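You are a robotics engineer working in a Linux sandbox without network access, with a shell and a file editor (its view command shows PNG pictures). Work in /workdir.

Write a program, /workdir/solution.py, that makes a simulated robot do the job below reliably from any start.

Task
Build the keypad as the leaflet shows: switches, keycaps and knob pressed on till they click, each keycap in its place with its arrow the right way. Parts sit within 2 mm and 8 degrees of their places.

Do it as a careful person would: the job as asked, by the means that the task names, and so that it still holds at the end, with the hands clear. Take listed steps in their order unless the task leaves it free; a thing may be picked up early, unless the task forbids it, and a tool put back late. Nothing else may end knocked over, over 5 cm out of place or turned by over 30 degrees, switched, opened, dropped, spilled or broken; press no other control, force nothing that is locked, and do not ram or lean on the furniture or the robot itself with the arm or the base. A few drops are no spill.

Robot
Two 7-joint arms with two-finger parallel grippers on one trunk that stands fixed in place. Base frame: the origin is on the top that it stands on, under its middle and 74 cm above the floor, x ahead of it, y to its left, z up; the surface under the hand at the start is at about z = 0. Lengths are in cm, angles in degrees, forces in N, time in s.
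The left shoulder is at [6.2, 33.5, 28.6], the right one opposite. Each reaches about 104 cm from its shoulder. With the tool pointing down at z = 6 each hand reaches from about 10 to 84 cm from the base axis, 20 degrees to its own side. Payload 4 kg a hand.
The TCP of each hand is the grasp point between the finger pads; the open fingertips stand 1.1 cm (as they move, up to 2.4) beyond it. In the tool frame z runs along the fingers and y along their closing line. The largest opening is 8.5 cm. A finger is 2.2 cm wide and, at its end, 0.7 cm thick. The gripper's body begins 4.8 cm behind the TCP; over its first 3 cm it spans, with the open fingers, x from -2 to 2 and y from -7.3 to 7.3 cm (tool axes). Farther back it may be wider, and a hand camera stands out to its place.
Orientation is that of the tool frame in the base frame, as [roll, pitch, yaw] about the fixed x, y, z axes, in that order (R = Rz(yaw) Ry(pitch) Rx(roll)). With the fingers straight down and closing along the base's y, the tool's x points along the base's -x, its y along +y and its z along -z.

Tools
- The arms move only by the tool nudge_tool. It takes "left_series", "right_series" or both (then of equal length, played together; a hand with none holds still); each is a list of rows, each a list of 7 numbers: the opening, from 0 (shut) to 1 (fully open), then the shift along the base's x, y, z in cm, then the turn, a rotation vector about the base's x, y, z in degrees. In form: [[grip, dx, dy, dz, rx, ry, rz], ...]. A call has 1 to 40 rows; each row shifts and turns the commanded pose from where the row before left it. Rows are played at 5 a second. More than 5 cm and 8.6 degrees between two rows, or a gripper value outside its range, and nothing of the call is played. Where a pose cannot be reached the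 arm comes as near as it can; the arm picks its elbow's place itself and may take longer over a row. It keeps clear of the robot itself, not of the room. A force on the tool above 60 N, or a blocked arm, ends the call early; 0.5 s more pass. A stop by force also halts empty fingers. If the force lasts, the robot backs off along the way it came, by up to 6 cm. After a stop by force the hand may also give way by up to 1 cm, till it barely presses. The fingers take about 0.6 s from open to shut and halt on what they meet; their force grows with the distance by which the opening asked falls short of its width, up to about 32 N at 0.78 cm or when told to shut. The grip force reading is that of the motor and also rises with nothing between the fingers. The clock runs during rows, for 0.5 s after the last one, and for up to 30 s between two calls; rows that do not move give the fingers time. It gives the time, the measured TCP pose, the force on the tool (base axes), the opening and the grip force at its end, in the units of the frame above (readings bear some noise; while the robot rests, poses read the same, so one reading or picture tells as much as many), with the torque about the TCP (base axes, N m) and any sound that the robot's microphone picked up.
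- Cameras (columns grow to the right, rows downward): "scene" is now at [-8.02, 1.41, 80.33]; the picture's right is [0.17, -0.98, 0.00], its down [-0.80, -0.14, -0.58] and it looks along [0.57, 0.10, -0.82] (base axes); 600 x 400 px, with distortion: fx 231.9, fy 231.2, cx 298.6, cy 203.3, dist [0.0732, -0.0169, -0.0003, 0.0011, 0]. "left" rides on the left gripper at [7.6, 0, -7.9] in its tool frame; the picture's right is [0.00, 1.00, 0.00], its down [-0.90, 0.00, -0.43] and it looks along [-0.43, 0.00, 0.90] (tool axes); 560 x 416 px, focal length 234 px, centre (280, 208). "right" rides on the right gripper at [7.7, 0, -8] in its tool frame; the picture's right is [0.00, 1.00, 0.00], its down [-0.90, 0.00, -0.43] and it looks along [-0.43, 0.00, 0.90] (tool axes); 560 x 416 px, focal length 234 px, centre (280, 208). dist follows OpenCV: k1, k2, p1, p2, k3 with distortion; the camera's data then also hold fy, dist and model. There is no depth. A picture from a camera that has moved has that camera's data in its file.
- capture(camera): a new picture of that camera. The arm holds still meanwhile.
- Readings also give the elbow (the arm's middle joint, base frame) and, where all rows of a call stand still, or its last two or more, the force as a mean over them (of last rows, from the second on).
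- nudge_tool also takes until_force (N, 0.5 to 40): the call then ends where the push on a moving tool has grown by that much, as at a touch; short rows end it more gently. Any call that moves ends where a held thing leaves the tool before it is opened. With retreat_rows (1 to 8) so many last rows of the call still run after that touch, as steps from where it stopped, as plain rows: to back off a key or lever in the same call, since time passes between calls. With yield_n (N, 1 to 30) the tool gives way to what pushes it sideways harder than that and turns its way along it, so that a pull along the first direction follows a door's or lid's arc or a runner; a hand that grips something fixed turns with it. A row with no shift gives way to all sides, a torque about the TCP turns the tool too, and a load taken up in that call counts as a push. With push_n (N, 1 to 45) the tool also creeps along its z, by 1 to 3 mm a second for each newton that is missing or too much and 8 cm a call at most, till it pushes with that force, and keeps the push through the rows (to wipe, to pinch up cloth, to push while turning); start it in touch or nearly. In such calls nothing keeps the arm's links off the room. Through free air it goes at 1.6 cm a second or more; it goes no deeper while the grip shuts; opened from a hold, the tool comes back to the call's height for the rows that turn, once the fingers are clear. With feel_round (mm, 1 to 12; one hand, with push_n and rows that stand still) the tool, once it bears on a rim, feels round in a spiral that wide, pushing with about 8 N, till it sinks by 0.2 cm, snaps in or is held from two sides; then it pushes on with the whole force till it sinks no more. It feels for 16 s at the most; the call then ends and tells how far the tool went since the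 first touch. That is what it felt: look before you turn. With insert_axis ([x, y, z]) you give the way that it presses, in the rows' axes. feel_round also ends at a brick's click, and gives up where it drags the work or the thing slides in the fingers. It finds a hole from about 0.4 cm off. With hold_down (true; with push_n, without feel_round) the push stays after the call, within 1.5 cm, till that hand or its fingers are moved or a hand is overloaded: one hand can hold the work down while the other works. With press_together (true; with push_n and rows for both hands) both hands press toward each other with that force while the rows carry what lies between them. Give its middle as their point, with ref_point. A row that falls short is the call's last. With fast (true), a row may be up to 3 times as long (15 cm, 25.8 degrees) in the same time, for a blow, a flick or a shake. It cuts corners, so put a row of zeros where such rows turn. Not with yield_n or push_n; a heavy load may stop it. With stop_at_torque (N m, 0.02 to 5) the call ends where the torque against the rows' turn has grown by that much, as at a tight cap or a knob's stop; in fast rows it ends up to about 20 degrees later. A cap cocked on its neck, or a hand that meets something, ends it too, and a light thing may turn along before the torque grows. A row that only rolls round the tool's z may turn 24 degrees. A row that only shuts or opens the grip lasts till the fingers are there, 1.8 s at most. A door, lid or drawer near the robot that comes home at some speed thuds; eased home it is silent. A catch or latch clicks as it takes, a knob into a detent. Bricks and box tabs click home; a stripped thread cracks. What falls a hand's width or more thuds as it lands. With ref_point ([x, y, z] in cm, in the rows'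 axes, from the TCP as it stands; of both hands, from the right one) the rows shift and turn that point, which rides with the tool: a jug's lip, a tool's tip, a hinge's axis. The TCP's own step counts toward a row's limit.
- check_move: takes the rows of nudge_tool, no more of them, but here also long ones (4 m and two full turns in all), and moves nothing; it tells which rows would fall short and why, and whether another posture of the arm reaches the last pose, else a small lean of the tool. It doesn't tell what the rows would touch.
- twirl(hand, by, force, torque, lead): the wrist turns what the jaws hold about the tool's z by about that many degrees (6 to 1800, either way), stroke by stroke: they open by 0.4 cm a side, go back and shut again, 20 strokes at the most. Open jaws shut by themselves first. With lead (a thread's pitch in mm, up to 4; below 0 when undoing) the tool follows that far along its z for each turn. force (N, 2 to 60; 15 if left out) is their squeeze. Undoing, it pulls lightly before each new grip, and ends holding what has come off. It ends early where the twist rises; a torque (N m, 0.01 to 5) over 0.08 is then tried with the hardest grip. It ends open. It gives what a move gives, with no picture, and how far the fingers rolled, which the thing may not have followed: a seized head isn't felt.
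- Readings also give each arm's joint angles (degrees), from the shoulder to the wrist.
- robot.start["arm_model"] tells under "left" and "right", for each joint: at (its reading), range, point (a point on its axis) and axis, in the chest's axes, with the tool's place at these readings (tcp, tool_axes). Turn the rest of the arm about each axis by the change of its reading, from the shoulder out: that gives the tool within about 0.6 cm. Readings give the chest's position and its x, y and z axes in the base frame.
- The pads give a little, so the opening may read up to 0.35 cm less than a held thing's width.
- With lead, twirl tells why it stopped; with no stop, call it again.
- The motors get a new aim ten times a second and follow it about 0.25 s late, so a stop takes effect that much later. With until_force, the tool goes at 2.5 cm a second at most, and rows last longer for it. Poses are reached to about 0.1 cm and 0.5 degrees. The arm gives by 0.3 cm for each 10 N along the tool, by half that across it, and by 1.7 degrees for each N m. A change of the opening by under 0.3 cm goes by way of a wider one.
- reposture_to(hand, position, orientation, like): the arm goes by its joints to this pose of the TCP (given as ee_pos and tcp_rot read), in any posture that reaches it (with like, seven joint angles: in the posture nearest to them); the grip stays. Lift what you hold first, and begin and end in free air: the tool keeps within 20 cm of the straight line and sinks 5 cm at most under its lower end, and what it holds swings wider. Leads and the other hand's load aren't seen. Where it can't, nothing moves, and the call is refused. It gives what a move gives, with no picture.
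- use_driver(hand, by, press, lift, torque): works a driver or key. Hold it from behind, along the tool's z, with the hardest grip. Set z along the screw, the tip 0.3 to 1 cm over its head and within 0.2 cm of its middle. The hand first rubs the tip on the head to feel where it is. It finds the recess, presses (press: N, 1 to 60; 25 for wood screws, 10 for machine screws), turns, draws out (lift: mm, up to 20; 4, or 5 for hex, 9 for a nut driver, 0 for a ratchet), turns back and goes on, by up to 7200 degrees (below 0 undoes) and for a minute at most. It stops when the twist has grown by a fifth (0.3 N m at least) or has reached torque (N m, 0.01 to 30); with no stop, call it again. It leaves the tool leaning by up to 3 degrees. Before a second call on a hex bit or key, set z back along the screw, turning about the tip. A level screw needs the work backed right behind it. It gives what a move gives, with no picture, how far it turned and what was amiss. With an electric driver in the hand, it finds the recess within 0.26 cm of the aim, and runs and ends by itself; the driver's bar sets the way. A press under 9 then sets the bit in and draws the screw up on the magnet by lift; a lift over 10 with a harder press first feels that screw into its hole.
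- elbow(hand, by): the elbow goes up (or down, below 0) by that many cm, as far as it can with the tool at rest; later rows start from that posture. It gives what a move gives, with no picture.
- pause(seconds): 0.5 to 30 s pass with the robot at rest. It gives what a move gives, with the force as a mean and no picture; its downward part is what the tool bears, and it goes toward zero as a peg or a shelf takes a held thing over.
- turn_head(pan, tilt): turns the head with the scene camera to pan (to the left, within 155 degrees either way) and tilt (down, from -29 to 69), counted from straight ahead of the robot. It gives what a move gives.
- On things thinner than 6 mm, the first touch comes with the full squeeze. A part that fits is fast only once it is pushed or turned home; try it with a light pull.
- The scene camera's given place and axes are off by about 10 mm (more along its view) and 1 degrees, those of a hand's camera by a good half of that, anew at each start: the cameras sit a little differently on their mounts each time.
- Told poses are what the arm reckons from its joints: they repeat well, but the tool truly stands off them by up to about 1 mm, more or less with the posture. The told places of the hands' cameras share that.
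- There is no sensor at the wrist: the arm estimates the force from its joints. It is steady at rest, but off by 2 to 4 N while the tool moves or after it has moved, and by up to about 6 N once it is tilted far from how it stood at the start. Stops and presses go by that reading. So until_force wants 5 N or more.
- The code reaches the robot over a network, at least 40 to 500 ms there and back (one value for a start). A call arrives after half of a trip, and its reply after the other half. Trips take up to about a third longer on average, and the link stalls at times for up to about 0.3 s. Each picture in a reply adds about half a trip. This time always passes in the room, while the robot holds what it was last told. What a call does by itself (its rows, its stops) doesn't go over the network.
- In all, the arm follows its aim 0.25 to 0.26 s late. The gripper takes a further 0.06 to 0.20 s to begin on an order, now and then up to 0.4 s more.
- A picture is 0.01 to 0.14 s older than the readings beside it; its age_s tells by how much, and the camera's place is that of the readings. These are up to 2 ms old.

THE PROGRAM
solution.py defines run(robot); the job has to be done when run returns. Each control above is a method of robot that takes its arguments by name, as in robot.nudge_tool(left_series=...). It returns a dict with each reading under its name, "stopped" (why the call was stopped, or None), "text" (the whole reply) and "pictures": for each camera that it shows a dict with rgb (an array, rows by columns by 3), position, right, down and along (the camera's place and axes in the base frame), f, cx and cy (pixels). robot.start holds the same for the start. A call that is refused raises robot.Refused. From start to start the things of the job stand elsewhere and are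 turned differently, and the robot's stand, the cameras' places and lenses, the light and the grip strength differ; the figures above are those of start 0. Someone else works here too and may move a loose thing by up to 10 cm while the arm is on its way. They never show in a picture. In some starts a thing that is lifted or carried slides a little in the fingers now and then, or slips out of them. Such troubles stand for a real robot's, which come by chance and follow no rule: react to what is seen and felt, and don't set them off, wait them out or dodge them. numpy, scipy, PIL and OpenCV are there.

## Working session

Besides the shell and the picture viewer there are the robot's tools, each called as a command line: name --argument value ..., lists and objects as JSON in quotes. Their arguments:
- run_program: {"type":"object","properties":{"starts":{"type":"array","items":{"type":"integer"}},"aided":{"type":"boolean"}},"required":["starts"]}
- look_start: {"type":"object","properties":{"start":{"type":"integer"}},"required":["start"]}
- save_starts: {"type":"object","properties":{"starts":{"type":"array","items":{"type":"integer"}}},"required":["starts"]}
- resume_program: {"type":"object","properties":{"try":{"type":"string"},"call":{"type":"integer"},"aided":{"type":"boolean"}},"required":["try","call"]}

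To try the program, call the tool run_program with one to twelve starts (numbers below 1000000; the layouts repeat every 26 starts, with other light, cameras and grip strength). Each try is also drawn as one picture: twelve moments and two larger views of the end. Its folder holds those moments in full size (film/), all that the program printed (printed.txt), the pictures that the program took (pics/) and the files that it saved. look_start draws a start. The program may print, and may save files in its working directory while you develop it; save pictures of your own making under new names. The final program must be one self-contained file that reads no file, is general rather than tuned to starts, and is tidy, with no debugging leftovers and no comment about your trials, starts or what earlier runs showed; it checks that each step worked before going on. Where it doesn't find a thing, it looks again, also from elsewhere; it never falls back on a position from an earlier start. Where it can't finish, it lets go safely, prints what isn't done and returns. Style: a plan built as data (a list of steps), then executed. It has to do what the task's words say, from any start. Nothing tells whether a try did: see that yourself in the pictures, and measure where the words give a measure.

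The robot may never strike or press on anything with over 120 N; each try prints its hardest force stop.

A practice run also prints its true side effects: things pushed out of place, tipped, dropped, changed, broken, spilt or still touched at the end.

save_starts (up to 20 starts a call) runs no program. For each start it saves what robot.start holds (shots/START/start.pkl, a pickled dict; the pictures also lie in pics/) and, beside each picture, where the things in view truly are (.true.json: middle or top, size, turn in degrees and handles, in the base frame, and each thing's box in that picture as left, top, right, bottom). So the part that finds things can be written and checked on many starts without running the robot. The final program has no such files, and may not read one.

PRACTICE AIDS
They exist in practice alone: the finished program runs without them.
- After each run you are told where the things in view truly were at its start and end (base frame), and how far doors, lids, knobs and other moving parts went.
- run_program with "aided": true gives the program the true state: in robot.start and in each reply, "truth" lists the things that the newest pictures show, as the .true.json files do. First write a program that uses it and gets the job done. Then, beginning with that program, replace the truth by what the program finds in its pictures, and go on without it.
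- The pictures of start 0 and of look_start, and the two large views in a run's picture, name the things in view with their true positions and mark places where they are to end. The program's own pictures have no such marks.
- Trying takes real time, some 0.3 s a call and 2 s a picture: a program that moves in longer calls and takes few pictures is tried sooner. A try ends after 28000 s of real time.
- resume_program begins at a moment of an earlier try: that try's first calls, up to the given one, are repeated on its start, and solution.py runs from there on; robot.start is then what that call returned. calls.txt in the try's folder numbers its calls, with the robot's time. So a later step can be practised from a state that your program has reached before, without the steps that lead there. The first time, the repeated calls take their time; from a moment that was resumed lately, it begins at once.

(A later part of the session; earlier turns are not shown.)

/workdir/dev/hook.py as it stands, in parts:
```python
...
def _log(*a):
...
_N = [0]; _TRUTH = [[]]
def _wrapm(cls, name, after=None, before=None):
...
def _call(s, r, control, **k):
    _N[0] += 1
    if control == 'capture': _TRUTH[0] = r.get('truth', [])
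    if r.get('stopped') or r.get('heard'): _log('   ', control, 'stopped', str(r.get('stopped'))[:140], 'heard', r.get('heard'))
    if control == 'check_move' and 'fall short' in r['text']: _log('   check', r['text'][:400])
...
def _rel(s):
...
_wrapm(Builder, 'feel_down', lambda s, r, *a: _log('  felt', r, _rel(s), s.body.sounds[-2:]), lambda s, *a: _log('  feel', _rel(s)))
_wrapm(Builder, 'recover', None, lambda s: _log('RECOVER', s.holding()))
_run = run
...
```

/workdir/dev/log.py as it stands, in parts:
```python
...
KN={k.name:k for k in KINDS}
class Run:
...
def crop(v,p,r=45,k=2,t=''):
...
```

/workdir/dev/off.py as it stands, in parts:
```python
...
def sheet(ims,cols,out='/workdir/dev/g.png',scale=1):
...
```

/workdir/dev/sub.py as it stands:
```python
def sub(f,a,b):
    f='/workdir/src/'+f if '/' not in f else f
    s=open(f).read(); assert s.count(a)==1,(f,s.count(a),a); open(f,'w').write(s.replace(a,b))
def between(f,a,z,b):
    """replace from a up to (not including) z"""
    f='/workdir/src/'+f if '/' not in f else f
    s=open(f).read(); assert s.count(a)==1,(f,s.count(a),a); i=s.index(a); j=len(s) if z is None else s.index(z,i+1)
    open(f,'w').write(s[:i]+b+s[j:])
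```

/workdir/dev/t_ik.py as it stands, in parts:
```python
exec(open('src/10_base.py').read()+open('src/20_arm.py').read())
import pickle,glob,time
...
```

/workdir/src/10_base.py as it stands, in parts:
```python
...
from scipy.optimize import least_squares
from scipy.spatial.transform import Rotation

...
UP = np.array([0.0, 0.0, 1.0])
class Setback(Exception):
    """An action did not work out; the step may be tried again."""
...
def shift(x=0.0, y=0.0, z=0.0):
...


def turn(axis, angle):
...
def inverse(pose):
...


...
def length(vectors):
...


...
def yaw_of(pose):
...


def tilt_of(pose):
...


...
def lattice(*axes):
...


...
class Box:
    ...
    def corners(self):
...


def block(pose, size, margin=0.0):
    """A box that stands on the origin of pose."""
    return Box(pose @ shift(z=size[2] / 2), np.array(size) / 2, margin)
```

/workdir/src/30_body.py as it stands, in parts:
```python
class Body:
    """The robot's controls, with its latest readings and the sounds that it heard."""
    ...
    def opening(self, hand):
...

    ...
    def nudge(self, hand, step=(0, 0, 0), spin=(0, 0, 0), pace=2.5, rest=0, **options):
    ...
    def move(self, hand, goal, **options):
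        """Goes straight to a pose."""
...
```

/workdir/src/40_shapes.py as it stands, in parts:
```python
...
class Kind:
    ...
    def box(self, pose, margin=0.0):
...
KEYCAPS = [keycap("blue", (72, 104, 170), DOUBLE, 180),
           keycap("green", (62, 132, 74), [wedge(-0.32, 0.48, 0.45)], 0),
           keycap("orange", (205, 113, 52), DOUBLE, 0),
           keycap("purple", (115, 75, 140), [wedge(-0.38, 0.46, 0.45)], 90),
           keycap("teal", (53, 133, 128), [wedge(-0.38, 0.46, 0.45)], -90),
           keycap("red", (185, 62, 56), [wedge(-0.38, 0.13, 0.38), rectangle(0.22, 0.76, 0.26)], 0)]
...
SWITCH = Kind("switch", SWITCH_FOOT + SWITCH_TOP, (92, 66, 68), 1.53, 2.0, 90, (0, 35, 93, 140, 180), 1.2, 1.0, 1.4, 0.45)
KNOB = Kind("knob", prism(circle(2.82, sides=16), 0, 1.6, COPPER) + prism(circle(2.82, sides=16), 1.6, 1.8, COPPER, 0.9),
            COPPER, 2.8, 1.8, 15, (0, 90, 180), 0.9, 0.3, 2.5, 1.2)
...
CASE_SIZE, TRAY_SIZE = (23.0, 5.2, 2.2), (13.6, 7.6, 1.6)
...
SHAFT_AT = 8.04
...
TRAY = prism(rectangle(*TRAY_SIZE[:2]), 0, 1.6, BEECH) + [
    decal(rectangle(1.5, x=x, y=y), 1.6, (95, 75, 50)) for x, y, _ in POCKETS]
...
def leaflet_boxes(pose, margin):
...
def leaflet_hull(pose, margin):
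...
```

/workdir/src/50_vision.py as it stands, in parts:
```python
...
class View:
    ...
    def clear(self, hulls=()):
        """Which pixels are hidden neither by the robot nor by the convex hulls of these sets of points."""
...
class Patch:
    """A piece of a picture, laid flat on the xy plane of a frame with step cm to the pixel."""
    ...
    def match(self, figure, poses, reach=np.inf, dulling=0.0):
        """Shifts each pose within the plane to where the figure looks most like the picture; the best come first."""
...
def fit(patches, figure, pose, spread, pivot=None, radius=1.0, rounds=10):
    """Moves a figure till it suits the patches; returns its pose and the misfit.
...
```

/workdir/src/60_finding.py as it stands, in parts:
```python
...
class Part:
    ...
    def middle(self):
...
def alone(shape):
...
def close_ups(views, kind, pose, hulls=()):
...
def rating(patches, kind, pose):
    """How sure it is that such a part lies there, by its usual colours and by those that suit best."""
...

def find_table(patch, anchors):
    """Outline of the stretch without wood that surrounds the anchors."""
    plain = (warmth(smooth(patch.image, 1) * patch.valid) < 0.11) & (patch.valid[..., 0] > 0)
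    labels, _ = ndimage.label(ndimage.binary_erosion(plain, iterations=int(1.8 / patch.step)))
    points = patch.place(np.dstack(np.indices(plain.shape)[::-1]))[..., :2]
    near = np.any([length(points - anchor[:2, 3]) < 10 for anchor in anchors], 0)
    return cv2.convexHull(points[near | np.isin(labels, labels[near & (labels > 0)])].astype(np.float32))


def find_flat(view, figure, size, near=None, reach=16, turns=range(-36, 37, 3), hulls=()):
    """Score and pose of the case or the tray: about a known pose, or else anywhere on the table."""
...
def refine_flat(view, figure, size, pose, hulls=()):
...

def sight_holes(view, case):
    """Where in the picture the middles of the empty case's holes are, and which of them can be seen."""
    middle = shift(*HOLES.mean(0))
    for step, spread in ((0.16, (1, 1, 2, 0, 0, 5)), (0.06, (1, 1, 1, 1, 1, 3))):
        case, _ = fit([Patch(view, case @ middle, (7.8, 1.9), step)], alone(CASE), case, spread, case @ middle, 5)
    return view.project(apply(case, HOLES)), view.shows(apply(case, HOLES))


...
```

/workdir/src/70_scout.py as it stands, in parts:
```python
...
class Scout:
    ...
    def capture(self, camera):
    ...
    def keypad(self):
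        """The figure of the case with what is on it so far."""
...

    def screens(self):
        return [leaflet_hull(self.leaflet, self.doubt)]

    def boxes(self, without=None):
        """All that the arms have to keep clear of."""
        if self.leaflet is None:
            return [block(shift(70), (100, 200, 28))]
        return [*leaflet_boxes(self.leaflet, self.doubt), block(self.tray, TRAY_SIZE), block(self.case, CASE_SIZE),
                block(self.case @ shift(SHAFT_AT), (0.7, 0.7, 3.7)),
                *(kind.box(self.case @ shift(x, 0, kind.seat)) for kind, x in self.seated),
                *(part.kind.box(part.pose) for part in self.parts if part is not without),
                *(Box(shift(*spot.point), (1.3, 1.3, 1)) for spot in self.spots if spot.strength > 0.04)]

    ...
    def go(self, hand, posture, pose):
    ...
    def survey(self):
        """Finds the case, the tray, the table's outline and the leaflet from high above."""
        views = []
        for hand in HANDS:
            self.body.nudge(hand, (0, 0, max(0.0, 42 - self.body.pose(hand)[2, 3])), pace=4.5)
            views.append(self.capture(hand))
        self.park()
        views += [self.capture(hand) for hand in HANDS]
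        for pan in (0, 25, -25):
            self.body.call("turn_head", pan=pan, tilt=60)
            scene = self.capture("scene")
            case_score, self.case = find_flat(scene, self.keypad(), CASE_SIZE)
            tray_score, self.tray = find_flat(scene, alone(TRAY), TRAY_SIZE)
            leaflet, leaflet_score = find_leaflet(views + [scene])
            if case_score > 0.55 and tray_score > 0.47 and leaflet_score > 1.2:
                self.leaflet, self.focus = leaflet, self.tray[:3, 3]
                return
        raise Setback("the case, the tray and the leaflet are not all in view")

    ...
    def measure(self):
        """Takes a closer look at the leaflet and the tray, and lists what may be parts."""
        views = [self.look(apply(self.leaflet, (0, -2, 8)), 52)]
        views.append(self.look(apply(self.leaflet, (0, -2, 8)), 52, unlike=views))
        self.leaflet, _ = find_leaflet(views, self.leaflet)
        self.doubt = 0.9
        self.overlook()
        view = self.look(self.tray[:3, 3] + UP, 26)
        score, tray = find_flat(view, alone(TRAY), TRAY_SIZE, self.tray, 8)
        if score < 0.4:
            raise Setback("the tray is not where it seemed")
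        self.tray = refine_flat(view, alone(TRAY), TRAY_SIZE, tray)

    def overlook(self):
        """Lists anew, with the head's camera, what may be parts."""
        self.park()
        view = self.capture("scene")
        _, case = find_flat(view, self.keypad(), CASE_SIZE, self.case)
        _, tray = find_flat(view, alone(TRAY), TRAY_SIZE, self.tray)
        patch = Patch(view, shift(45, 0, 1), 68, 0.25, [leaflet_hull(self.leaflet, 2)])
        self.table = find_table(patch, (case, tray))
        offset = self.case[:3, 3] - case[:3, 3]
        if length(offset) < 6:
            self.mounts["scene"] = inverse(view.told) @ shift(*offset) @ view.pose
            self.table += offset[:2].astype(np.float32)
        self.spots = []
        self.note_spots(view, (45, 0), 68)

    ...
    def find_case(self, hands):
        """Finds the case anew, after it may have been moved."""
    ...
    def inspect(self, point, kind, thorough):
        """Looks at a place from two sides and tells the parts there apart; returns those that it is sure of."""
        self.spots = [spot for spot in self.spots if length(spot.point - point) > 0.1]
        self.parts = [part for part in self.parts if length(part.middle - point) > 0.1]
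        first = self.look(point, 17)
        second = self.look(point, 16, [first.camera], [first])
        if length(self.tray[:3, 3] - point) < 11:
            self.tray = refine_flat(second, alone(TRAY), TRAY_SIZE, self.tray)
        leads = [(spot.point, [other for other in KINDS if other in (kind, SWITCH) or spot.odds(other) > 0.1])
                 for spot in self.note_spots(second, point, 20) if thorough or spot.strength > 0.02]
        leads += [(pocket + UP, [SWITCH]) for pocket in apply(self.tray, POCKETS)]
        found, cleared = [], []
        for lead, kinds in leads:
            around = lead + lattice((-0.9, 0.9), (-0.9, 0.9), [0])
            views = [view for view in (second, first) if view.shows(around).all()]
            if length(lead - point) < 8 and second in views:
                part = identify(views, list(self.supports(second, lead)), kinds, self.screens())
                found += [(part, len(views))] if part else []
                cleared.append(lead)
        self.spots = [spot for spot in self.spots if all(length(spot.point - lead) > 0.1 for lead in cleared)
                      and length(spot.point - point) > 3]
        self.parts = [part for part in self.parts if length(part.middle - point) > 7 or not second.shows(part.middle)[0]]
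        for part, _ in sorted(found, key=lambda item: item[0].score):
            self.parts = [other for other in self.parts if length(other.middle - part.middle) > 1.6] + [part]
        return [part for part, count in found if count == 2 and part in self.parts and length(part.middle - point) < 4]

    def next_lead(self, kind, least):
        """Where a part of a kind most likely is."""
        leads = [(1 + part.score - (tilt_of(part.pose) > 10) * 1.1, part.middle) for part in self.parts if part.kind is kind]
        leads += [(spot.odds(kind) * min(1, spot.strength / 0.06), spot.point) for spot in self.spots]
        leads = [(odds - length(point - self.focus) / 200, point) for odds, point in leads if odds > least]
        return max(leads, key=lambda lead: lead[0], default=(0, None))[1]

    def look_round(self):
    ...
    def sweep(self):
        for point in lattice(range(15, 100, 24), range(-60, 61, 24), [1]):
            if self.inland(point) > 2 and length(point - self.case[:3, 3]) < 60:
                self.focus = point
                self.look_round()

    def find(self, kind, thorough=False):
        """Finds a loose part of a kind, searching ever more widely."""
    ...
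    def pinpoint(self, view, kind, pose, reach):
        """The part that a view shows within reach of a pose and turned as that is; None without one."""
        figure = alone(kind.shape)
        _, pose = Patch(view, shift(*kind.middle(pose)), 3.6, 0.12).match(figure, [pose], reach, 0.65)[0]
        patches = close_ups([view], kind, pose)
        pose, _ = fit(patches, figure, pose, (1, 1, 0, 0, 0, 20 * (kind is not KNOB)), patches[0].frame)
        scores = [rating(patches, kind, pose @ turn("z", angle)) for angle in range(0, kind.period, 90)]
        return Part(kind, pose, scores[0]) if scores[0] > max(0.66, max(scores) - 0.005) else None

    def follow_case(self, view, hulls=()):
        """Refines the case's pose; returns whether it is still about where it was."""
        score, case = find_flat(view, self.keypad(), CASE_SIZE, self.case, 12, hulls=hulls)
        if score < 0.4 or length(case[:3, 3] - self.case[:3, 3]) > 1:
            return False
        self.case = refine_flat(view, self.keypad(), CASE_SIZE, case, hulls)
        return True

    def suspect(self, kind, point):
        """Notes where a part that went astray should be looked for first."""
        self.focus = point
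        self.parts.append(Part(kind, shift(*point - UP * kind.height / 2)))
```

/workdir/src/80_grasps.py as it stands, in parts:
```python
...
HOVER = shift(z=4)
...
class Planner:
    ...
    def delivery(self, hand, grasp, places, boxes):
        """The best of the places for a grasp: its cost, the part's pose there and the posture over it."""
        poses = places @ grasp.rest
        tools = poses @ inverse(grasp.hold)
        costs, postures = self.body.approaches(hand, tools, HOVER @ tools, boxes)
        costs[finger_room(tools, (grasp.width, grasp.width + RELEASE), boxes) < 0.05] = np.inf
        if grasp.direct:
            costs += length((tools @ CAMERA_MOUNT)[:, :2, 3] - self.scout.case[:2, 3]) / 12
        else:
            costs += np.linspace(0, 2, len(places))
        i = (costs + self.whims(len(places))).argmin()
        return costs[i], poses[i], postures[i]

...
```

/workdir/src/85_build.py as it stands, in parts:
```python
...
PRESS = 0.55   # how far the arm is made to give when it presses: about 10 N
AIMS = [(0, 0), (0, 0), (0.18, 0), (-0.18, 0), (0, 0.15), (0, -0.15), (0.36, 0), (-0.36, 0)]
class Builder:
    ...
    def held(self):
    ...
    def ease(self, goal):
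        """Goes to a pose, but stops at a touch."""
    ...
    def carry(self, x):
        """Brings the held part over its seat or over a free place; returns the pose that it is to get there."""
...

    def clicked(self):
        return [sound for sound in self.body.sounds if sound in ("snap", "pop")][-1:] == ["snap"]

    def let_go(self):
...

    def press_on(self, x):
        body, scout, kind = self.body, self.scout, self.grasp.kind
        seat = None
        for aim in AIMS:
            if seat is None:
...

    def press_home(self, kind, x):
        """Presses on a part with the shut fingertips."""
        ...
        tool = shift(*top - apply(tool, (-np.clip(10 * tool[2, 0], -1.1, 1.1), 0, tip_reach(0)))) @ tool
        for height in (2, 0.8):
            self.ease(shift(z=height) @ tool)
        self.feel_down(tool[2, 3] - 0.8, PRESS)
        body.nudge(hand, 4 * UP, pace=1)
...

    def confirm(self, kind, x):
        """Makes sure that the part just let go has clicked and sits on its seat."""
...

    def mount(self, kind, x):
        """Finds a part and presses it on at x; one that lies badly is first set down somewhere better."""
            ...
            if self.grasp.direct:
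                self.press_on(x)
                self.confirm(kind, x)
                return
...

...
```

```bash
cd /workdir && python - <<'E'
exec(open('dev/sub.py').read())
sub('10_base.py','from scipy.spatial.transform','from scipy.spatial import ConvexHull\nfrom scipy.spatial.transform')
sub('10_base.py','''def block(pose''','''class Surroundings:
    """The room beyond an outline, up to the height of what may stand there."""

    def __init__(self, outline):
        self.sides = ConvexHull(outline).equations

    def distance(self, points):
        beyond = (points[..., :2] @ self.sides[:, :2].T + self.sides[:, 2]).max(-1)
        return np.maximum(7 - beyond, points[..., 2] - 25)


def block(pose''')
sub('70_scout.py','''        return [*leaflet_boxes(self.leaflet, self.doubt), block(self.tray, TRAY_SIZE), block(self.case, CASE_SIZE),
                block(self.case @ shift(SHAFT_AT), (0.7, 0.7, 3.7)),''','''        return [Surroundings(np.vstack([self.table[:, 0], lattice((0, 12), (-38, 38))])),
                *leaflet_boxes(self.leaflet, self.doubt), block(self.tray, TRAY_SIZE),
                block(self.case, CASE_SIZE), block(self.case @ shift(SHAFT_AT), (0.7, 0.7, 3.7)),''')
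sub('70_scout.py','''                self.leaflet, self.focus = leaflet, self.tray[:3, 3]
''','''                self.leaflet = leaflet
                self.table = find_table(scene, leaflet, (self.case, self.tray))
''')
sub('70_scout.py','''        patch = Patch(view, shift(45, 0, 1), 68, 0.25, [leaflet_hull(self.leaflet, 2)])
        self.table = find_table(patch, (case, tray))
''','''        self.table = find_table(view, self.leaflet, (case, tray))
''')
sub('60_finding.py','''def find_table(patch, anchors):
    """Outline of the stretch without wood that surrounds the anchors."""
''','''def find_table(view, leaflet, anchors):
    """Outline of the stretch without wood that surrounds the anchors."""
    patch = Patch(view, shift(45, 0, 1), 68, 0.25, [leaflet_hull(leaflet, 2)])
''')
sub('70_scout.py','''        self.tray = refine_flat(view, alone(TRAY), TRAY_SIZE, tray)
''','''        self.tray = refine_flat(view, alone(TRAY), TRAY_SIZE, tray)
        self.suspect(SWITCH, self.tray[:3, 3] + UP)
''')
sub('70_scout.py','''                self.focus = point
                self.look_round()
''','''                self.focus = point
                self.look_round()
        self.suspect(SWITCH, self.tray[:3, 3] + UP)
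''')
sub('70_scout.py','''            self.tray = refine_flat(second, alone(TRAY), TRAY_SIZE, self.tray)
''','''            self.tray = refine_flat(second, alone(TRAY), TRAY_SIZE, self.tray)
        if length(self.case[:3, 3] - point) < 28:
            score, moved = max(self.spot_case(view) for view in (first, second))
            if score > 0.42 and moved:
                self.find_case([first.camera])
''')
sub('70_scout.py','''                found += [(part, len(views))] if part else []''','''                found += [(part, len(views))] if part and not self.is_seated(part) else []''')
sub('70_scout.py','''    def screens(self):''','''    def is_seated(self, part):
        return any(length(kind.middle(self.case @ shift(x, 0, kind.seat)) - part.middle) < 0.5 + 0.8 * (kind is part.kind)
                   for kind, x in self.seated)

    def screens(self):''')
sub('70_scout.py','''        leads = [(1 + part.score - (tilt_of(part.pose) > 10) * 1.1, part.middle) for part in self.parts if part.kind is kind]
''','''        leads = [(1 + part.score, part.middle) for part in self.parts if part.kind is kind]
''')
between('70_scout.py','    def follow_case','    def suspect','''    def spot_case(self, view, hulls=()):
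        """How well a view shows the case, and whether that is somewhere else than it was."""
        score, case = find_flat(view, self.keypad(), CASE_SIZE, self.case, 12, hulls=hulls)
        return score, length(case[:3, 3] - self.case[:3, 3]) > 0.6 or abs(yaw_of(inverse(case) @ self.case)) > 4

    def follow_case(self, view, hulls=()):
        """Refines the case's pose from a close view; returns whether it is still about where it was."""
        score, moved = self.spot_case(view, hulls)
        if score < 0.25 or moved:
            return False
        self.case = refine_flat(view, self.keypad(), CASE_SIZE, self.case, hulls)
        return True

''')
sub('70_scout.py','''        _, pose = Patch(view, shift(*kind.middle(pose)), 3.6, 0.12).match(figure, [pose], reach, 0.65)[0]
        patches = close_ups([view], kind, pose)
        pose, _ = fit(patches, figure, pose, (1, 1, 0, 0, 0, 20 * (kind is not KNOB)), patches[0].frame)
        scores = [rating(patches, kind, pose @ turn("z", angle)) for angle in range(0, kind.period, 90)]
        return Part(kind, pose, scores[0]) if scores[0] > max(0.66, max(scores) - 0.005) else None
''','''        _, seen = Patch(view, shift(*kind.middle(pose)), 3.6, 0.12).match(figure, [pose], reach, 0.65)[0]
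        patches = close_ups([view], kind, seen)
        seen, _ = fit(patches, figure, seen, (1, 1, 0, 0, 0, 20 * (kind is not KNOB)), patches[0].frame)
        scores = [rating(patches, kind, seen @ turn("z", angle)) for angle in range(0, kind.period, 90)]
        near = length(kind.middle(seen) - kind.middle(pose)) <= reach
        return Part(kind, seen, scores[0]) if near and scores[0] > max(0.6, max(scores) - 0.005) else None
''')
sub('80_grasps.py','self.scout.case[:2, 3]) / 12','self.scout.case[:2, 3]) / 8')
between('85_build.py','PRESS =','AIMS','PRESS = 0.45   # how far the arm is made to give when it presses: about 9 N\n')
between('85_build.py','    def sight','    def clicked','''    def check_hold(self, view):
        """Makes sure that the part still sits in the fingers as it was taken."""
        kind, pose = self.grasp.kind, self.held()
        patch = Patch(view, shift(*kind.middle(pose)), 3.6, 0.05, detail=8)
        _, seen = patch.match(alone(kind.shape), [pose], 0.9, 0.65)[0]
        self.slid = (seen - pose)[:3, 3] @ self.body.pose(self.hand)[:3, :3], _
        if length(seen[:3, 3] - pose[:3, 3]) > 0.23:
            raise Setback(f"the {kind.name} has slid in the fingers")

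    def feel_down(self, floor, press):
        """Lowers the hand till a click, till the arm gives by press, or down to a height."""
        body, hand = self.body, self.hand
        aim, give = body.pose(hand)[2, 3], 0.0
        body.sounds.clear()
        while give < 0.8 * press and body.pose(hand)[2, 3] > floor and not self.clicked():
            step = min(press - give, 0.35)
            body.nudge(hand, -step * UP, pace=0.15)
            aim -= step
            give = body.pose(hand)[2, 3] - aim

''')
between('85_build.py','    def press_on','    def press_home','''    def put_on(self, x):
        """Puts the held part on its seat and lets go.

        A keycap is let go just short of its click: once fast, it would pry its switch loose while it is gripped.
        """
        body, scout, kind = self.body, self.scout, self.grasp.kind
        seat = None
        for aim in AIMS:
            if seat is None:
                seat = inverse(scout.case) @ self.carry(x)
            view = scout.capture(self.hand)
            self.check_hold(view)
            if not scout.follow_case(view, [kind.box(self.held()).corners()]):
                scout.find_case([self.hand])
                seat = None
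                continue
            tool = scout.case @ shift(*aim) @ seat @ inverse(self.grasp.hold)
            body.sounds.clear()
            for height in (2.4, kind.snag + 0.75, kind.snag + 0.25):
                self.ease(shift(z=height) @ tool)
            if kind in KEYCAPS:
                for _ in range(2):
                    body.nudge(self.hand, min(0.0, tool[2, 3] + 0.16 - body.pose(self.hand)[2, 3]) * UP, pace=0.15)
            else:
                self.feel_down(tool[2, 3] - 0.4, PRESS)
            if self.clicked() or -0.3 < body.pose(self.hand)[2, 3] - tool[2, 3] < 0.24:
                self.let_go()
                return
            body.move(self.hand, HOVER @ tool, pace=1)
        raise Setback(f"the {kind.name} does not go on")

''')
between('85_build.py','    def confirm','    def mount','''    def secure(self, kind, x):
        """Sees to it that the part just let go sits on its seat and has clicked."""
        scout = self.scout
        scout.seated.append((kind, x))
        for press in (PRESS, 1.5 * PRESS, 2 * PRESS):
            if self.clicked():
                return
            view = scout.capture(self.hand)
            if not (scout.follow_case(view) and scout.pinpoint(view, kind, scout.case @ shift(x, 0, kind.seat), 0.2)):
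                break
            with suppress(Setback):
                self.press_home(kind, x, press)
        if not self.clicked():
            scout.seated.pop()
            scout.suspect(kind, kind.middle(scout.case @ shift(x, 0, kind.seat)))
            raise Setback(f"the {kind.name} has not clicked on")

''')
sub('85_build.py','def press_home(self, kind, x):','def press_home(self, kind, x, press):')
sub('85_build.py','''        for height in (2, 0.8):
            self.ease(shift(z=height) @ tool)
        self.feel_down(tool[2, 3] - 0.8, PRESS)''','''        for height in (1.5, 0.6):
            self.ease(shift(z=height) @ tool)
        self.feel_down(tool[2, 3] - 0.5, press)''')
sub('85_build.py','''                self.press_on(x)
                self.confirm(kind, x)''','''                self.put_on(x)
                self.secure(kind, x)''')
sub('/workdir/dev/hook.py','''    _N[0] += 1
''','''    _N[0] += 1
    if s.reading['t'] > 1500: raise RuntimeError('dev time limit')
''')
sub('/workdir/dev/hook.py','''_wrapm(Builder, 'recover',''','''def _hold(s, *a):
    k = s.grasp.kind; m = k.middle(s.held()); c = [x for x in _TRUTH[0] if k.name in x['name'] and 'centre' in x]
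    x = c and min(c, key=lambda x: length(np.subtract(x['centre'], m)))
    if x: _log(f'  hold v{len(_CAPS)-1} true', np.subtract(x['centre'], m) @ s.body.pose(s.hand)[:3, :3], 'tilt', x.get('tilt'))
_wrapm(Builder, 'check_hold', lambda s, *a: _log('  slid', *s.slid), _hold)
_sg = Body.set_grip
def _set_grip(s, hand, opening):
    _sg(s, hand, opening)
    if opening == 0 and s.opening(hand) > 0.6: _B[0].scout.capture(hand)
Body.set_grip = _set_grip
_wrapm(Builder, 'let_go', None, lambda s: _log('  let go', _rel(s)))
_wrapm(Builder, 'recover',''')
E
sh dev/build.sh dev
```

```text
1661 solution.py
```

run_program --starts '[27,28,29,35,39,45,50,51]' --aided true

```text
start 27: the program ran to its end; ended at 1398 s after 597 calls; force stops 0; side effects: none; picture: runs/016_start27/film.png
truly, at the start (base frame, cm): keypad case middle [21.9, 9.2, 1.9], turned -19.0 degrees; blue keycap middle [29.3, -19.4, 0.6], turned -63.0 degrees; key switch middle [20.7, 40.0, 1.8], turned -90.0 degrees; green keycap middle [22.3, -2.2, 0.6], turned -121.0 degrees; key switch middle [34.5, 22.3, 1.0], turned -148.0 degrees; orange keycap middle [29.3, -30.4, 0.6], turned -2.0 degrees; key switch middle [29.7, 45.1, 0.8], turned -165.0 degrees; purple keycap middle [16.4, -23.6, 0.6], turned -175.0 degrees; key switch middle [25.8, 30.4, 1.0], turned 139.0 degrees; teal keycap middle [16.0, -15.4, 0.6], turned -72.0 degrees; key switch middle [21.1, 27.0, 1.0], turned -43.0 degrees; red keycap middle [29.4, -14.5, 0.6], turned -44.0 degrees; copper knob middle [30.5, -0.8, 0.9], turned 5.0 degrees; leaflet middle [51.8, 10.3, 13.3], turned -101.0 degrees; red pencil middle [59.3, 79.8, 8.0], turned 179.0 degrees; yellow pencil middle [60.7, 79.8, 7.9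], turned -179.0 degrees
truly, at the end (base frame, cm): keypad case middle [27.6, 6.4, 1.9], turned -19.0 degrees; blue keycap middle [19.4, 9.1, 3.2], turned -20.0 degrees; green keycap middle [21.8, 8.3, 3.2], turned -18.0 degrees; orange keycap middle [24.1, 7.5, 3.2], turned -19.0 degrees; purple keycap middle [26.5, 6.7, 3.2], turned -18.0 degrees; teal keycap middle [28.9, 6.0, 3.2], turned -17.0 degrees; red keycap middle [31.2, 5.2, 3.2], turned -19.0 degrees; copper knob middle [35.1, 3.9, 3.4], turned -132.0 degrees
calibrate the left camera: the views of the case do not agree
switch into hole 5: the switch has slid in the fingers
switch into hole 5: the switch has slid in the fingers
The keypad is built.
t 1398 real 2253 pics 115

start 28: the program ran to its end; ended at 1338 s after 720 calls; force stops 0; side effects: none; picture: runs/016_start28/film.png
truly, at the start (base frame, cm): keypad case middle [45.7, 5.4, 1.9], turned 1.0 degrees; key switch middle [22.7, -25.0, 1.0], turned 132.0 degrees; blue keycap middle [66.7, 16.9, 0.6], turned 58.0 degrees; key switch middle [25.6, -11.1, 1.0], turned 79.0 degrees; green keycap middle [64.1, 2.7, 0.6], turned 115.0 degrees; key switch middle [42.8, -18.2, 1.0], turned -137.0 degrees; orange keycap middle [58.1, 31.7, 0.6], turned 66.0 degrees; key switch middle [17.0, -35.6, 1.0], turned -116.0 degrees; purple keycap middle [73.9, 26.2, 0.6], turned 111.0 degrees; key switch middle [16.9, -14.7, 0.8], turned 93.0 degrees; teal keycap middle [65.0, 21.6, 0.6], turned 87.0 degrees; key switch middle [36.4, -10.5, 1.0], turned -42.0 degrees; red keycap middle [55.7, 25.5, 0.6], turned -6.0 degrees; copper knob middle [58.2, 17.1, 0.9], turned -88.0 degrees; leaflet middle [30.6, 27.4, 13.3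], turned 41.0 degrees
truly, at the end (base frame, cm): keypad case middle [45.8, 5.5, 1.9], turned 0.0 degrees; blue keycap middle [37.1, 5.4, 3.2], turned 1.0 degrees; green keycap middle [39.6, 5.4, 3.2], turned 0.0 degrees; orange keycap middle [42.1, 5.4, 3.2], turned 0.0 degrees; purple keycap middle [44.6, 5.4, 3.2], turned 1.0 degrees; teal keycap middle [47.1, 5.5, 3.2], turned 0.0 degrees; red keycap middle [49.6, 5.5, 3.2], turned 1.0 degrees; copper knob middle [53.7, 5.5, 3.4], turned 127.0 degrees
truly, parts that move: desk lamp switch slides from 0 (shut) to 2 (open) mm: -0 at the start, -0 to -0 on the way, -0 at the end
switch into hole 4: reposture_to was refused: it found no way there; nothing moved
switch into hole 4: reposture_to was refused: it found no way there; nothing moved
blue keycap onto switch 1: the blue keycap has slid in the fingers
knob onto the shaft: the knob has slid in the fingers
knob onto the shaft: the knob has slid in the fingers
The keypad is built.
t 1338 real 2198 pics 131

start 29: the program ran to its end; ended at 1178 s after 560 calls; force stops 0; side effects: none; picture: runs/016_start29/film.png
truly, at the start (base frame, cm): keypad case middle [54.2, -20.6, 1.9], turned 125.0 degrees; key switch middle [19.1, -7.5, 1.0], turned 71.0 degrees; blue keycap middle [77.8, -4.6, 0.6], turned -123.0 degrees; key switch middle [25.0, -14.3, 1.8], turned 0.0 degrees; green keycap middle [69.6, -23.9, 0.6], turned -160.0 degrees; key switch middle [44.4, -3.1, 1.0], turned -87.0 degrees; orange keycap middle [89.2, -12.9, 0.6], turned 152.0 degrees; key switch middle [12.2, -3.7, 1.0], turned 71.0 degrees; purple keycap middle [89.4, -8.1, 0.6], turned 68.0 degrees; key switch middle [27.2, 11.0, 1.0], turned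 33.0 degrees; teal keycap middle [75.8, -25.8, 0.6], turned -57.0 degrees; key switch middle [37.2, -9.4, 1.0], turned -145.0 degrees; red keycap middle [60.8, -5.9, 0.6], turned -133.0 degrees; copper knob middle [69.2, -17.0, 0.9], turned -122.0 degrees; leaflet middle [54.9, 14.2, 13.3], turned -4.0 degrees
truly, at the end (base frame, cm): keypad case middle [54.2, -20.6, 1.9], turned 125.0 degrees; blue keycap middle [59.2, -27.7, 3.2], turned 125.0 degrees; green keycap middle [57.8, -25.6, 3.2], turned 125.0 degrees; orange keycap middle [56.3, -23.6, 3.2], turned 125.0 degrees; purple keycap middle [54.9, -21.6, 3.2], turned 127.0 degrees; teal keycap middle [53.5, -19.5, 3.2], turned 126.0 degrees; red keycap middle [52.0, -17.5, 3.2], turned 123.0 degrees; copper knob middle [49.7, -14.1, 3.4], turned 63.0 degrees
knob onto the shaft: reposture_to was refused: it found no way there; nothing moved
The keypad is built.
t 1177 real 1854 pics 103

start 35: the program ran to its end; ended at 1077 s after 546 calls; force stops 0; side effects: none; picture: runs/016_start35/film.png
truly, at the start (base frame, cm): keypad case middle [15.1, 3.3, 1.9], turned -113.0 degrees; key switch middle [17.8, 34.8, 1.0], turned 143.0 degrees; blue keycap middle [27.8, -28.3, 0.6], turned 33.0 degrees; key switch middle [20.7, 30.0, 1.8], turned -90.0 degrees; green keycap middle [28.6, -15.4, 0.6], turned 112.0 degrees; key switch middle [20.7, 25.8, 1.8], turned -90.0 degrees; orange keycap middle [18.6, -27.6, 0.6], turned 114.0 degrees; key switch middle [30.8, 36.0, 1.0], turned -65.0 degrees; purple keycap middle [29.4, -41.9, 0.6], turned -147.0 degrees; key switch middle [30.1, 30.0, 1.0], turned -19.0 degrees; teal keycap middle [23.7, -34.0, 0.6], turned 121.0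 degrees; key switch middle [24.9, 25.8, 1.8], turned -90.0 degrees; red keycap middle [29.0, -23.9, 0.6], turned -97.0 degrees; copper knob middle [15.5, -14.4, 0.9], turned 81.0 degrees; leaflet middle [48.4, -11.2, 13.3], turned -104.0 degrees
truly, at the end (base frame, cm): keypad case middle [15.2, 3.3, 1.9], turned -113.0 degrees; blue keycap middle [18.5, 11.3, 3.2], turned -113.0 degrees; green keycap middle [17.6, 9.0, 3.2], turned -113.0 degrees; orange keycap middle [16.6, 6.7, 3.2], turned -113.0 degrees; purple keycap middle [15.6, 4.4, 3.2], turned -112.0 degrees; teal keycap middle [14.7, 2.1, 3.2], turned -113.0 degrees; red keycap middle [13.7, -0.2, 3.2], turned -113.0 degrees; copper knob middle [12.1, -4.0, 3.4], turned 86.0 degrees
switch into hole 1: stopped (right hand): the held thing left the tool; the commanded pose is now the measured one
The keypad is built.
t 1077 real 1838 pics 99

start 39: the program ran to its end; ended at 1297 s after 685 calls; force stops 0; side effects: none; picture: runs/016_start39/film.png
truly, at the start (base frame, cm): keypad case middle [51.5, -27.7, 1.9], turned -44.0 degrees; key switch middle [7.8, -23.6, 1.0], turned -45.0 degrees; blue keycap middle [76.8, 1.3, 0.6], turned -83.0 degrees; key switch middle [30.7, -10.5, 1.0], turned 142.0 degrees; green keycap middle [58.1, -2.5, 0.6], turned -37.0 degrees; key switch middle [21.3, -23.2, 1.0], turned 83.0 degrees; orange keycap middle [91.3, 1.6, 0.6], turned -77.0 degrees; key switch middle [10.8, -10.1, 1.8], turned 0.0 degrees; purple keycap middle [72.6, -13.5, 0.6], turned 178.0 degrees; key switch middle [15.0, -10.1, 1.8], turned 0.0 degrees; teal keycap middle [76.3, -6.3, 0.6], turned -12.0 degrees; key switch middle [21.1, -6.7, 0.8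], turned -110.0 degrees; red keycap middle [64.5, -6.0, 0.6], turned 146.0 degrees; copper knob middle [58.5, -10.8, 0.9], turned -9.0 degrees; leaflet middle [44.6, 16.0, 13.3], turned -15.0 degrees
truly, at the end (base frame, cm): keypad case middle [51.5, -27.7, 1.9], turned -44.0 degrees; key switch middle [50.6, -26.9, 2.4], turned 46.0 degrees; blue keycap middle [45.2, -21.7, 3.2], turned -44.0 degrees; key switch middle [48.8, -25.2, 2.4], turned 46.0 degrees; green keycap middle [47.0, -23.4, 3.2], turned -43.0 degrees; key switch middle [52.4, -28.6, 2.4], turned 137.0 degrees; orange keycap middle [48.8, -25.2, 3.2], turned -45.0 degrees; purple keycap middle [50.6, -26.9, 3.2], turned -44.0 degrees; key switch middle [45.2, -21.7, 2.4], turned -43.0 degrees; teal keycap middle [52.4, -28.6, 3.2], turned -44.0 degrees; key switch middle [54.2, -30.3, 2.4], turned -135.0 degrees; red keycap middle [54.2, -30.3, 3.2], turned -44.0 degrees; copper knob middle [57.2, -33.2, 3.4], turned 62.0 degrees
switch into hole 6: reposture_to was refused: it found no way there; nothing moved
orange keycap onto switch 3: the orange keycap is no longer as it was
The keypad is built.
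t 1297 real 2045 pics 120

start 45: the program ran to its end; ended at 1004 s after 523 calls; force stops 0; side effects: none; picture: runs/016_start45/film.png
truly, at the start (base frame, cm): keypad case middle [44.8, 7.3, 1.9], turned -135.0 degrees; key switch middle [69.2, -7.4, 1.0], turned 133.0 degrees; blue keycap middle [11.0, 14.0, 0.6], turned 74.0 degrees; key switch middle [63.1, -21.7, 1.8], turned 135.0 degrees; green keycap middle [25.7, 11.6, 0.6], turned -127.0 degrees; key switch middle [59.6, -10.7, 1.0], turned 49.0 degrees; orange keycap middle [10.4, 23.2, 0.6], turned 113.0 degrees; key switch middle [59.1, -38.7, 1.0], turned -38.0 degrees; purple keycap middle [14.3, 34.3, 0.6], turned 4.0 degrees; key switch middle [60.2, -24.7, 1.8], turned 135.0 degrees; teal keycap middle [29.3, 20.4, 0.6], turned -67.0 degrees; key switch middle [54.1, -25.1, 1.0], turned 89.0 degrees; red keycap middle [23.7, 5.1, 0.6], turned -146.0 degrees; copper knob middle [32.6, 12.8, 0.9], turned -167.0 degrees; leaflet middle [25.9, -16.2, 13.3], turned 133.0 degrees
truly, at the end (base frame, cm): keypad case middle [44.8, 7.3, 1.9], turned -135.0 degrees; blue keycap middle [50.9, 13.4, 3.2], turned -136.0 degrees; key switch middle [49.2, 11.7, 2.4], turned -45.0 degrees; green keycap middle [49.2, 11.7, 3.2], turned -137.0 degrees; key switch middle [47.4, 9.9, 2.4], turned -135.0 degrees; orange keycap middle [47.4, 9.9, 3.2], turned -135.0 degrees; purple keycap middle [45.6, 8.2, 3.2], turned -136.0 degrees; key switch middle [50.9, 13.4, 2.4], turned 134.0 degrees; teal keycap middle [43.9, 6.4, 3.2], turned -136.0 degrees; red keycap middle [42.1, 4.6, 3.2], turned -136.0 degrees; copper knob middle [39.2, 1.7, 3.4], turned -120.0 degrees
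The keypad is built.
t 1004 real 1561 pics 100

start 50: the program ran to its end; ended at 1044 s after 503 calls; force stops 0; side effects: none; picture: runs/016_start50/film.png
truly, at the start (base frame, cm): keypad case middle [51.5, 1.1, 1.9], turned -137.0 degrees; key switch middle [66.4, -15.1, 1.0], turned -27.0 degrees; blue keycap middle [18.6, 20.4, 0.6], turned -57.0 degrees; key switch middle [63.1, -21.7, 1.8], turned 135.0 degrees; green keycap middle [33.5, 19.7, 0.6], turned 158.0 degrees; key switch middle [55.6, -13.8, 1.0], turned 39.0 degrees; orange keycap middle [11.0, 17.7, 0.6], turned 141.0 degrees; key switch middle [52.5, -25.7, 1.0], turned 52.0 degrees; purple keycap middle [10.7, 26.6, 0.6], turned 56.0 degrees; key switch middle [54.0, -17.5, 1.0], turned -98.0 degrees; teal keycap middle [25.7, 33.2, 0.6], turned 31.0 degrees; key switch middle [48.0, -14.1, 1.0], turned -82.0 degrees; red keycap middle [25.7, 15.9, 0.6], turned 98.0 degrees; copper knob middle [39.8, 8.1, 0.9], turned 123.0 degrees; leaflet middle [26.4, -23.2, 13.3], turned 122.0 degrees
truly, at the end (base frame, cm): keypad case middle [51.5, 1.1, 1.9], turned -137.0 degrees; key switch middle [48.7, -1.5, 2.4], turned -47.0 degrees; blue keycap middle [57.9, 7.0, 3.2], turned -137.0 degrees; key switch middle [57.9, 7.0, 2.4], turned 133.0 degrees; green keycap middle [56.0, 5.3, 3.2], turned -138.0 degrees; key switch middle [56.0, 5.3, 2.4], turned -47.0 degrees; orange keycap middle [54.2, 3.6, 3.2], turned -137.0 degrees; key switch middle [50.5, 0.2, 2.4], turned 43.0 degrees; purple keycap middle [52.4, 1.9, 3.2], turned -137.0 degrees; key switch middle [54.2, 3.6, 2.4], turned 43.0 degrees; teal keycap middle [50.5, 0.2, 3.2], turned -136.0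 degrees; key switch middle [52.4, 1.9, 2.4], turned -47.0 degrees; red keycap middle [48.7, -1.5, 3.2], turned -138.0 degrees; copper knob middle [45.7, -4.3, 3.4], turned 165.0 degrees
The keypad is built.
t 1043 real 1778 pics 98

start 51: the program ran to its end; ended at 1238 s after 678 calls; force stops 0; side effects: none; picture: runs/016_start51/film.png
truly, at the start (base frame, cm): keypad case middle [62.9, -4.8, 1.9], turned -31.0 degrees; key switch middle [55.2, -25.0, 1.0], turned 39.0 degrees; blue keycap middle [34.5, 26.5, 0.6], turned -155.0 degrees; key switch middle [53.9, -18.4, 1.0], turned -43.0 degrees; green keycap middle [41.7, 11.9, 0.6], turned 18.0 degrees; key switch middle [58.6, -20.5, 1.0], turned -113.0 degrees; orange keycap middle [37.1, 42.7, 0.6], turned -119.0 degrees; key switch middle [38.7, -24.7, 1.0], turned -29.0 degrees; purple keycap middle [59.8, 40.8, 0.6], turned -110.0 degrees; key switch middle [45.1, -30.0, 1.8], turned 90.0 degrees; teal keycap middle [40.5, 35.6, 0.6], turned -65.0 degrees; key switch middle [45.1, -25.8, 1.8], turned 90.0 degrees; red keycap middle [43.0, 23.0, 0.6], turned 154.0 degrees; copper knob middle [53.1, 7.6, 0.9], turned 54.0 degrees; leaflet middle [20.3, -4.4, 13.3], turned 102.0 degrees
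truly, at the end (base frame, cm): keypad case middle [62.9, -4.8, 1.9], turned -31.0 degrees; blue keycap middle [55.5, -0.3, 3.2], turned -31.0 degrees; green keycap middle [57.6, -1.6, 3.2], turned -31.0 degrees; orange keycap middle [59.8, -2.9, 3.2], turned -30.0 degrees; purple keycap middle [61.9, -4.2, 3.2], turned -32.0 degrees; teal keycap middle [64.0, -5.5, 3.2], turned -31.0 degrees; red keycap middle [66.2, -6.8, 3.2], turned -30.0 degrees; copper knob middle [69.7, -8.9, 3.4], turned -77.0 degrees
switch into hole 4: stopped (right hand): the held thing left the tool; the commanded pose is now the measured one
switch into hole 4: reposture_to was refused: it found no way there; nothing moved
switch into hole 4: reposture_to was refused: it found no way there; nothing moved
knob onto the shaft: the knob has slid in the fingers
knob onto the shaft: the knob has slid in the fingers
The keypad is built.
t 1238 real 2133 pics 120
```

```bash
cd /workdir && cp -r src dev/src_v1
grep -c pop runs/016_*/log.txt; grep -h -E 'heard snap' runs/016_*/log.txt | wc -l; for d in runs/016_*; do echo $d; grep -E -B2 '! check_hold' $d/log.txt | grep -E 'hold v' ; grep -E '! (mount|pick|calibrate)|stopped stopped|check |find_case|look_round|overlook' $d/log.txt | grep -v slid | cut -c1-130; done | head -90
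```

```text
runs/016_start27/log.txt:0
runs/016_start28/log.txt:0
runs/016_start29/log.txt:0
runs/016_start35/log.txt:0
runs/016_start39/log.txt:0
runs/016_start45/log.txt:0
runs/016_start50/log.txt:0
runs/016_start51/log.txt:0
104
runs/016_start27
[649 c243]   hold v54 true [0.19 0.02 0.01] tilt 0
[714 c271]   hold v59 true [ 0.17  0.06 -0.07] tilt 1
[74 c24] find_case v9 [22.82  6.99] 0 cpu 15
[74 c24]   ! calibrate the views of the case do not agree
[176 c59] overlook v22 [27.61  6.33] 57 cpu 24
[795 c312] look_round v65 [27.48  6.42] 59 cpu 89
[805 c317] overlook v66 [27.48  6.42] 47 cpu 90
runs/016_start28
[805 c413]   hold v79 true [-0.26 -0.12  0.02] tilt 0
[1213 c648]   hold v120 true [ 0.03 -0.05  0.01] tilt 0
[1266 c675]   hold v125 true [-0.06 -0.03  0.  ] tilt 0
[131 c49] overlook v17 [45.67  5.34] 55 cpu 19
[481 c240]   ! mount reposture_to was refused: it found no way there; nothing moved
[535 c268]   ! mount reposture_to was refused: it found no way there; nothing moved
[700 c359] look_round v69 [45.68  5.41] 67 cpu 96
runs/016_start29
[166 c50] overlook v17 [ 54.23 -20.65] 40 cpu 19
[513 c207] look_round v44 [ 54.23 -20.64] 50 cpu 60
[1085 c515]   ! mount reposture_to was refused: it found no way there; nothing moved
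runs/016_start35
[130 c49] overlook v17 [15.15  3.33] 48 cpu 17
[210 c76]     reposture_to stopped stopped (right hand): the held thing left the tool; the commanded pose is now the measured one 
[210 c76]   ! mount stopped (right hand): the held thing left the tool; the commanded pose is now the measured one
runs/016_start39
[156 c52] overlook v17 [ 51.32 -27.71] 42 cpu 19
[466 c222] look_round v45 [ 51.45 -27.77] 54 cpu 57
[475 c227] overlook v46 [ 51.45 -27.77] 33 cpu 57
[570 c273]   ! mount reposture_to was refused: it found no way there; nothing moved
[904 c455]   ! pick the orange keycap is no longer as it was
[904 c455]   ! mount the orange keycap is no longer as it was
runs/016_start45
[143 c49] overlook v17 [44.72  7.43] 58 cpu 19
[434 c200] look_round v46 [44.75  7.42] 60 cpu 62
[463 c211] overlook v49 [44.75  7.42] 44 cpu 64
[750 c363]    check right hand would fall short: row 3 (row 3: the arm would meet the robot's body; short by 1.2 cm and 0.0 degree
runs/016_start50
[156 c52] overlook v17 [51.54  1.05] 56 cpu 18
[514 c237] find_case v54 [51.51  1.05] 69 cpu 72
[527 c241] find_case v56 [51.51  1.06] 69 cpu 74
runs/016_start51
[1110 c605]   hold v109 true [-0.07  0.02 -0.07] tilt 0
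[1162 c634]   hold v114 true [ 0.02 -0.02 -0.  ] tilt 0
[158 c53] overlook v17 [62.85 -4.78] 40 cpu 17
[351 c156]     reposture_to stopped stopped (right hand): the held thing left the tool; the commanded pose is now the measured one
[351 c156]   ! mount stopped (right hand): the held thing left the tool; the commanded pose is now the measured one
[424 c198]   ! mount reposture_to was refused: it found no way there; nothing moved
[477 c226]   ! mount reposture_to was refused: it found no way there; nothing moved
```

```bash
cd /workdir && cat > dev/stats.py <<'E'
import re,glob,sys,numpy as np
np.set_printoptions(precision=2,suppress=True,linewidth=170)
def vec(s): return [np.array(x.replace(',',' ').split(),float) for x in re.findall(r'\[([-\d\.\s,e]+)\]',s)]
H={};G={};E={}
for f in sorted(sum([glob.glob(f'runs/{p}_*/log.txt') for p in sys.argv[1:]],[])):
    L=open(f).read().split('\n'); k=None; name=f.split('/')[1]
    for i,l in enumerate(L):
        if 'MOUNT' in l: k='switch' if 'switch' in l else 'cap' if 'keycap' in l else 'knob'; x=float(l.split()[-3]); nh=0
        if ' picked' in l: nh=0
        if ' hold v' in l:
            t=vec(l)[0]; s=vec(L[i+1]); tilt=float(l.split()[-1]); nh+=1
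            if nh>1: print('AGAIN',name,k,l[:60])
            if np.abs(t).max()>0.2 or tilt>6: print('SLIDE',name,k,l,L[i+1][10:50])
            elif s: H.setdefault(k,[]).append([*t,*s[0][:2],float(L[i+1].split()[-1])])
        if 'let go' in l:
            p=vec(l)[0]
            if p[2]>1: G.setdefault(k,[]).append(p-(x,0,0))
for n,D in (('hold true xyz, seen xy, score',H),('let go',G)):
    print(n)
    for k,a in D.items():
        a=np.array(a); print(' ',k,len(a),'mean',a.mean(0),'sd',a.std(0),'min',a.min(0),'max',a.max(0))
E
python dev/stats.py 016
```

```text
SLIDE 016_start27 cap [1106 c447]   hold v90 true [0.31 0.03 0.02] tilt 0 ]   slid [ 0.08 -0.08  0.  ] 0.504539132
AGAIN 016_start28 switch [358 c165]   hold v40 true [ 0.15 -0.01  0.01] tilt 1
AGAIN 016_start28 switch [366 c173]   hold v41 true [ 0.06 -0.04  0.03] tilt 1
AGAIN 016_start28 switch [375 c181]   hold v42 true [ 0.11 -0.02 -0.01] tilt 1
SLIDE 016_start28 cap [805 c413]   hold v79 true [-0.26 -0.12  0.02] tilt 0    ! check_hold the blue keycap has slid
AGAIN 016_start35 knob [1052 c531]   hold v98 true [-0.04 -0.07 -0.  ] tilt 0
AGAIN 016_start39 switch [451 c210]   hold v44 true [-0.01  0.04  0.02] tilt 2
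AGAIN 016_start50 cap [522 c239]   hold v55 true [ 0.03  0.05 -0.  ] tilt 0
AGAIN 016_start50 cap [534 c243]   hold v57 true [-0.02  0.04  0.02] tilt 0
hold true xyz, seen xy, score
  switch 52 mean [ 0.03 -0.01 -0.02  0.04 -0.01  0.49] sd [0.07 0.06 0.05 0.08 0.04 0.1 ] min [-0.13 -0.15 -0.11 -0.17 -0.11  0.32] max [0.18 0.13 0.13 0.22 0.1  0.69]
  cap 49 mean [ 0.03 -0.   -0.02 -0.02 -0.02  0.46] sd [0.06 0.06 0.04 0.07 0.07 0.09] min [-0.09 -0.1  -0.16 -0.22 -0.2   0.24] max [0.18 0.16 0.04 0.17 0.11 0.61]
  knob 9 mean [-0.01 -0.    0.03  0.01 -0.01  0.28] sd [0.05 0.07 0.03 0.08 0.07 0.09] min [-0.06 -0.09 -0.   -0.08 -0.16  0.11] max [0.11 0.12 0.08 0.22 0.09 0.41]
let go
  switch 48 mean [-0.01  0.    1.38] sd [0.06 0.04 0.03] min [-0.18 -0.09  1.33] max [0.14 0.09 1.48]
  cap 48 mean [ 0.01 -0.01  2.76] sd [0.04 0.02 0.04] min [-0.09 -0.08  2.68] max [0.15 0.05 2.82]
  knob 9 mean [-0.61 -1.18  2.42] sd [1.52 3.29 0.21] min [ -4.9  -10.49   1.82] max [0.16 0.04 2.53]
```

```bash
cd /workdir && cat > dev/t27.py <<'E'
exec(open('dev/log.py').read())
def pairs(pats):
  for d in sorted(sum([glob.glob(f'/workdir/runs/{p}_*') for p in pats],[])):
    r=Run(d); ref=None
    for n,c in enumerate(r.caps):
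        if c['who'][-1] in('_set_grip','grab'): ref=n
        if c['held'] and c['who'][-1]=='put_on': yield r,r.view(ref),r.view(n),KN[c['held'][0]],c['held'][1]
if __name__=='__main__':
    ims=[]
    for r,a,b,kind,hold in pairs(['016']):
        if (r.start,b.number) in((27,54),(27,90),(28,79),(28,40),(28,120),(28,125),(51,109),(35,97),(39,43)) or (kind is KNOB and r.start in(29,45,50)):
            ims+=[crop(v,kind.middle(v.tool@hold),45,2,f'{r.start} v{v.number}') for v in (a,b)]
    sheet(ims,6)
E
python dev/t27.py
```

```text
(no output)
```

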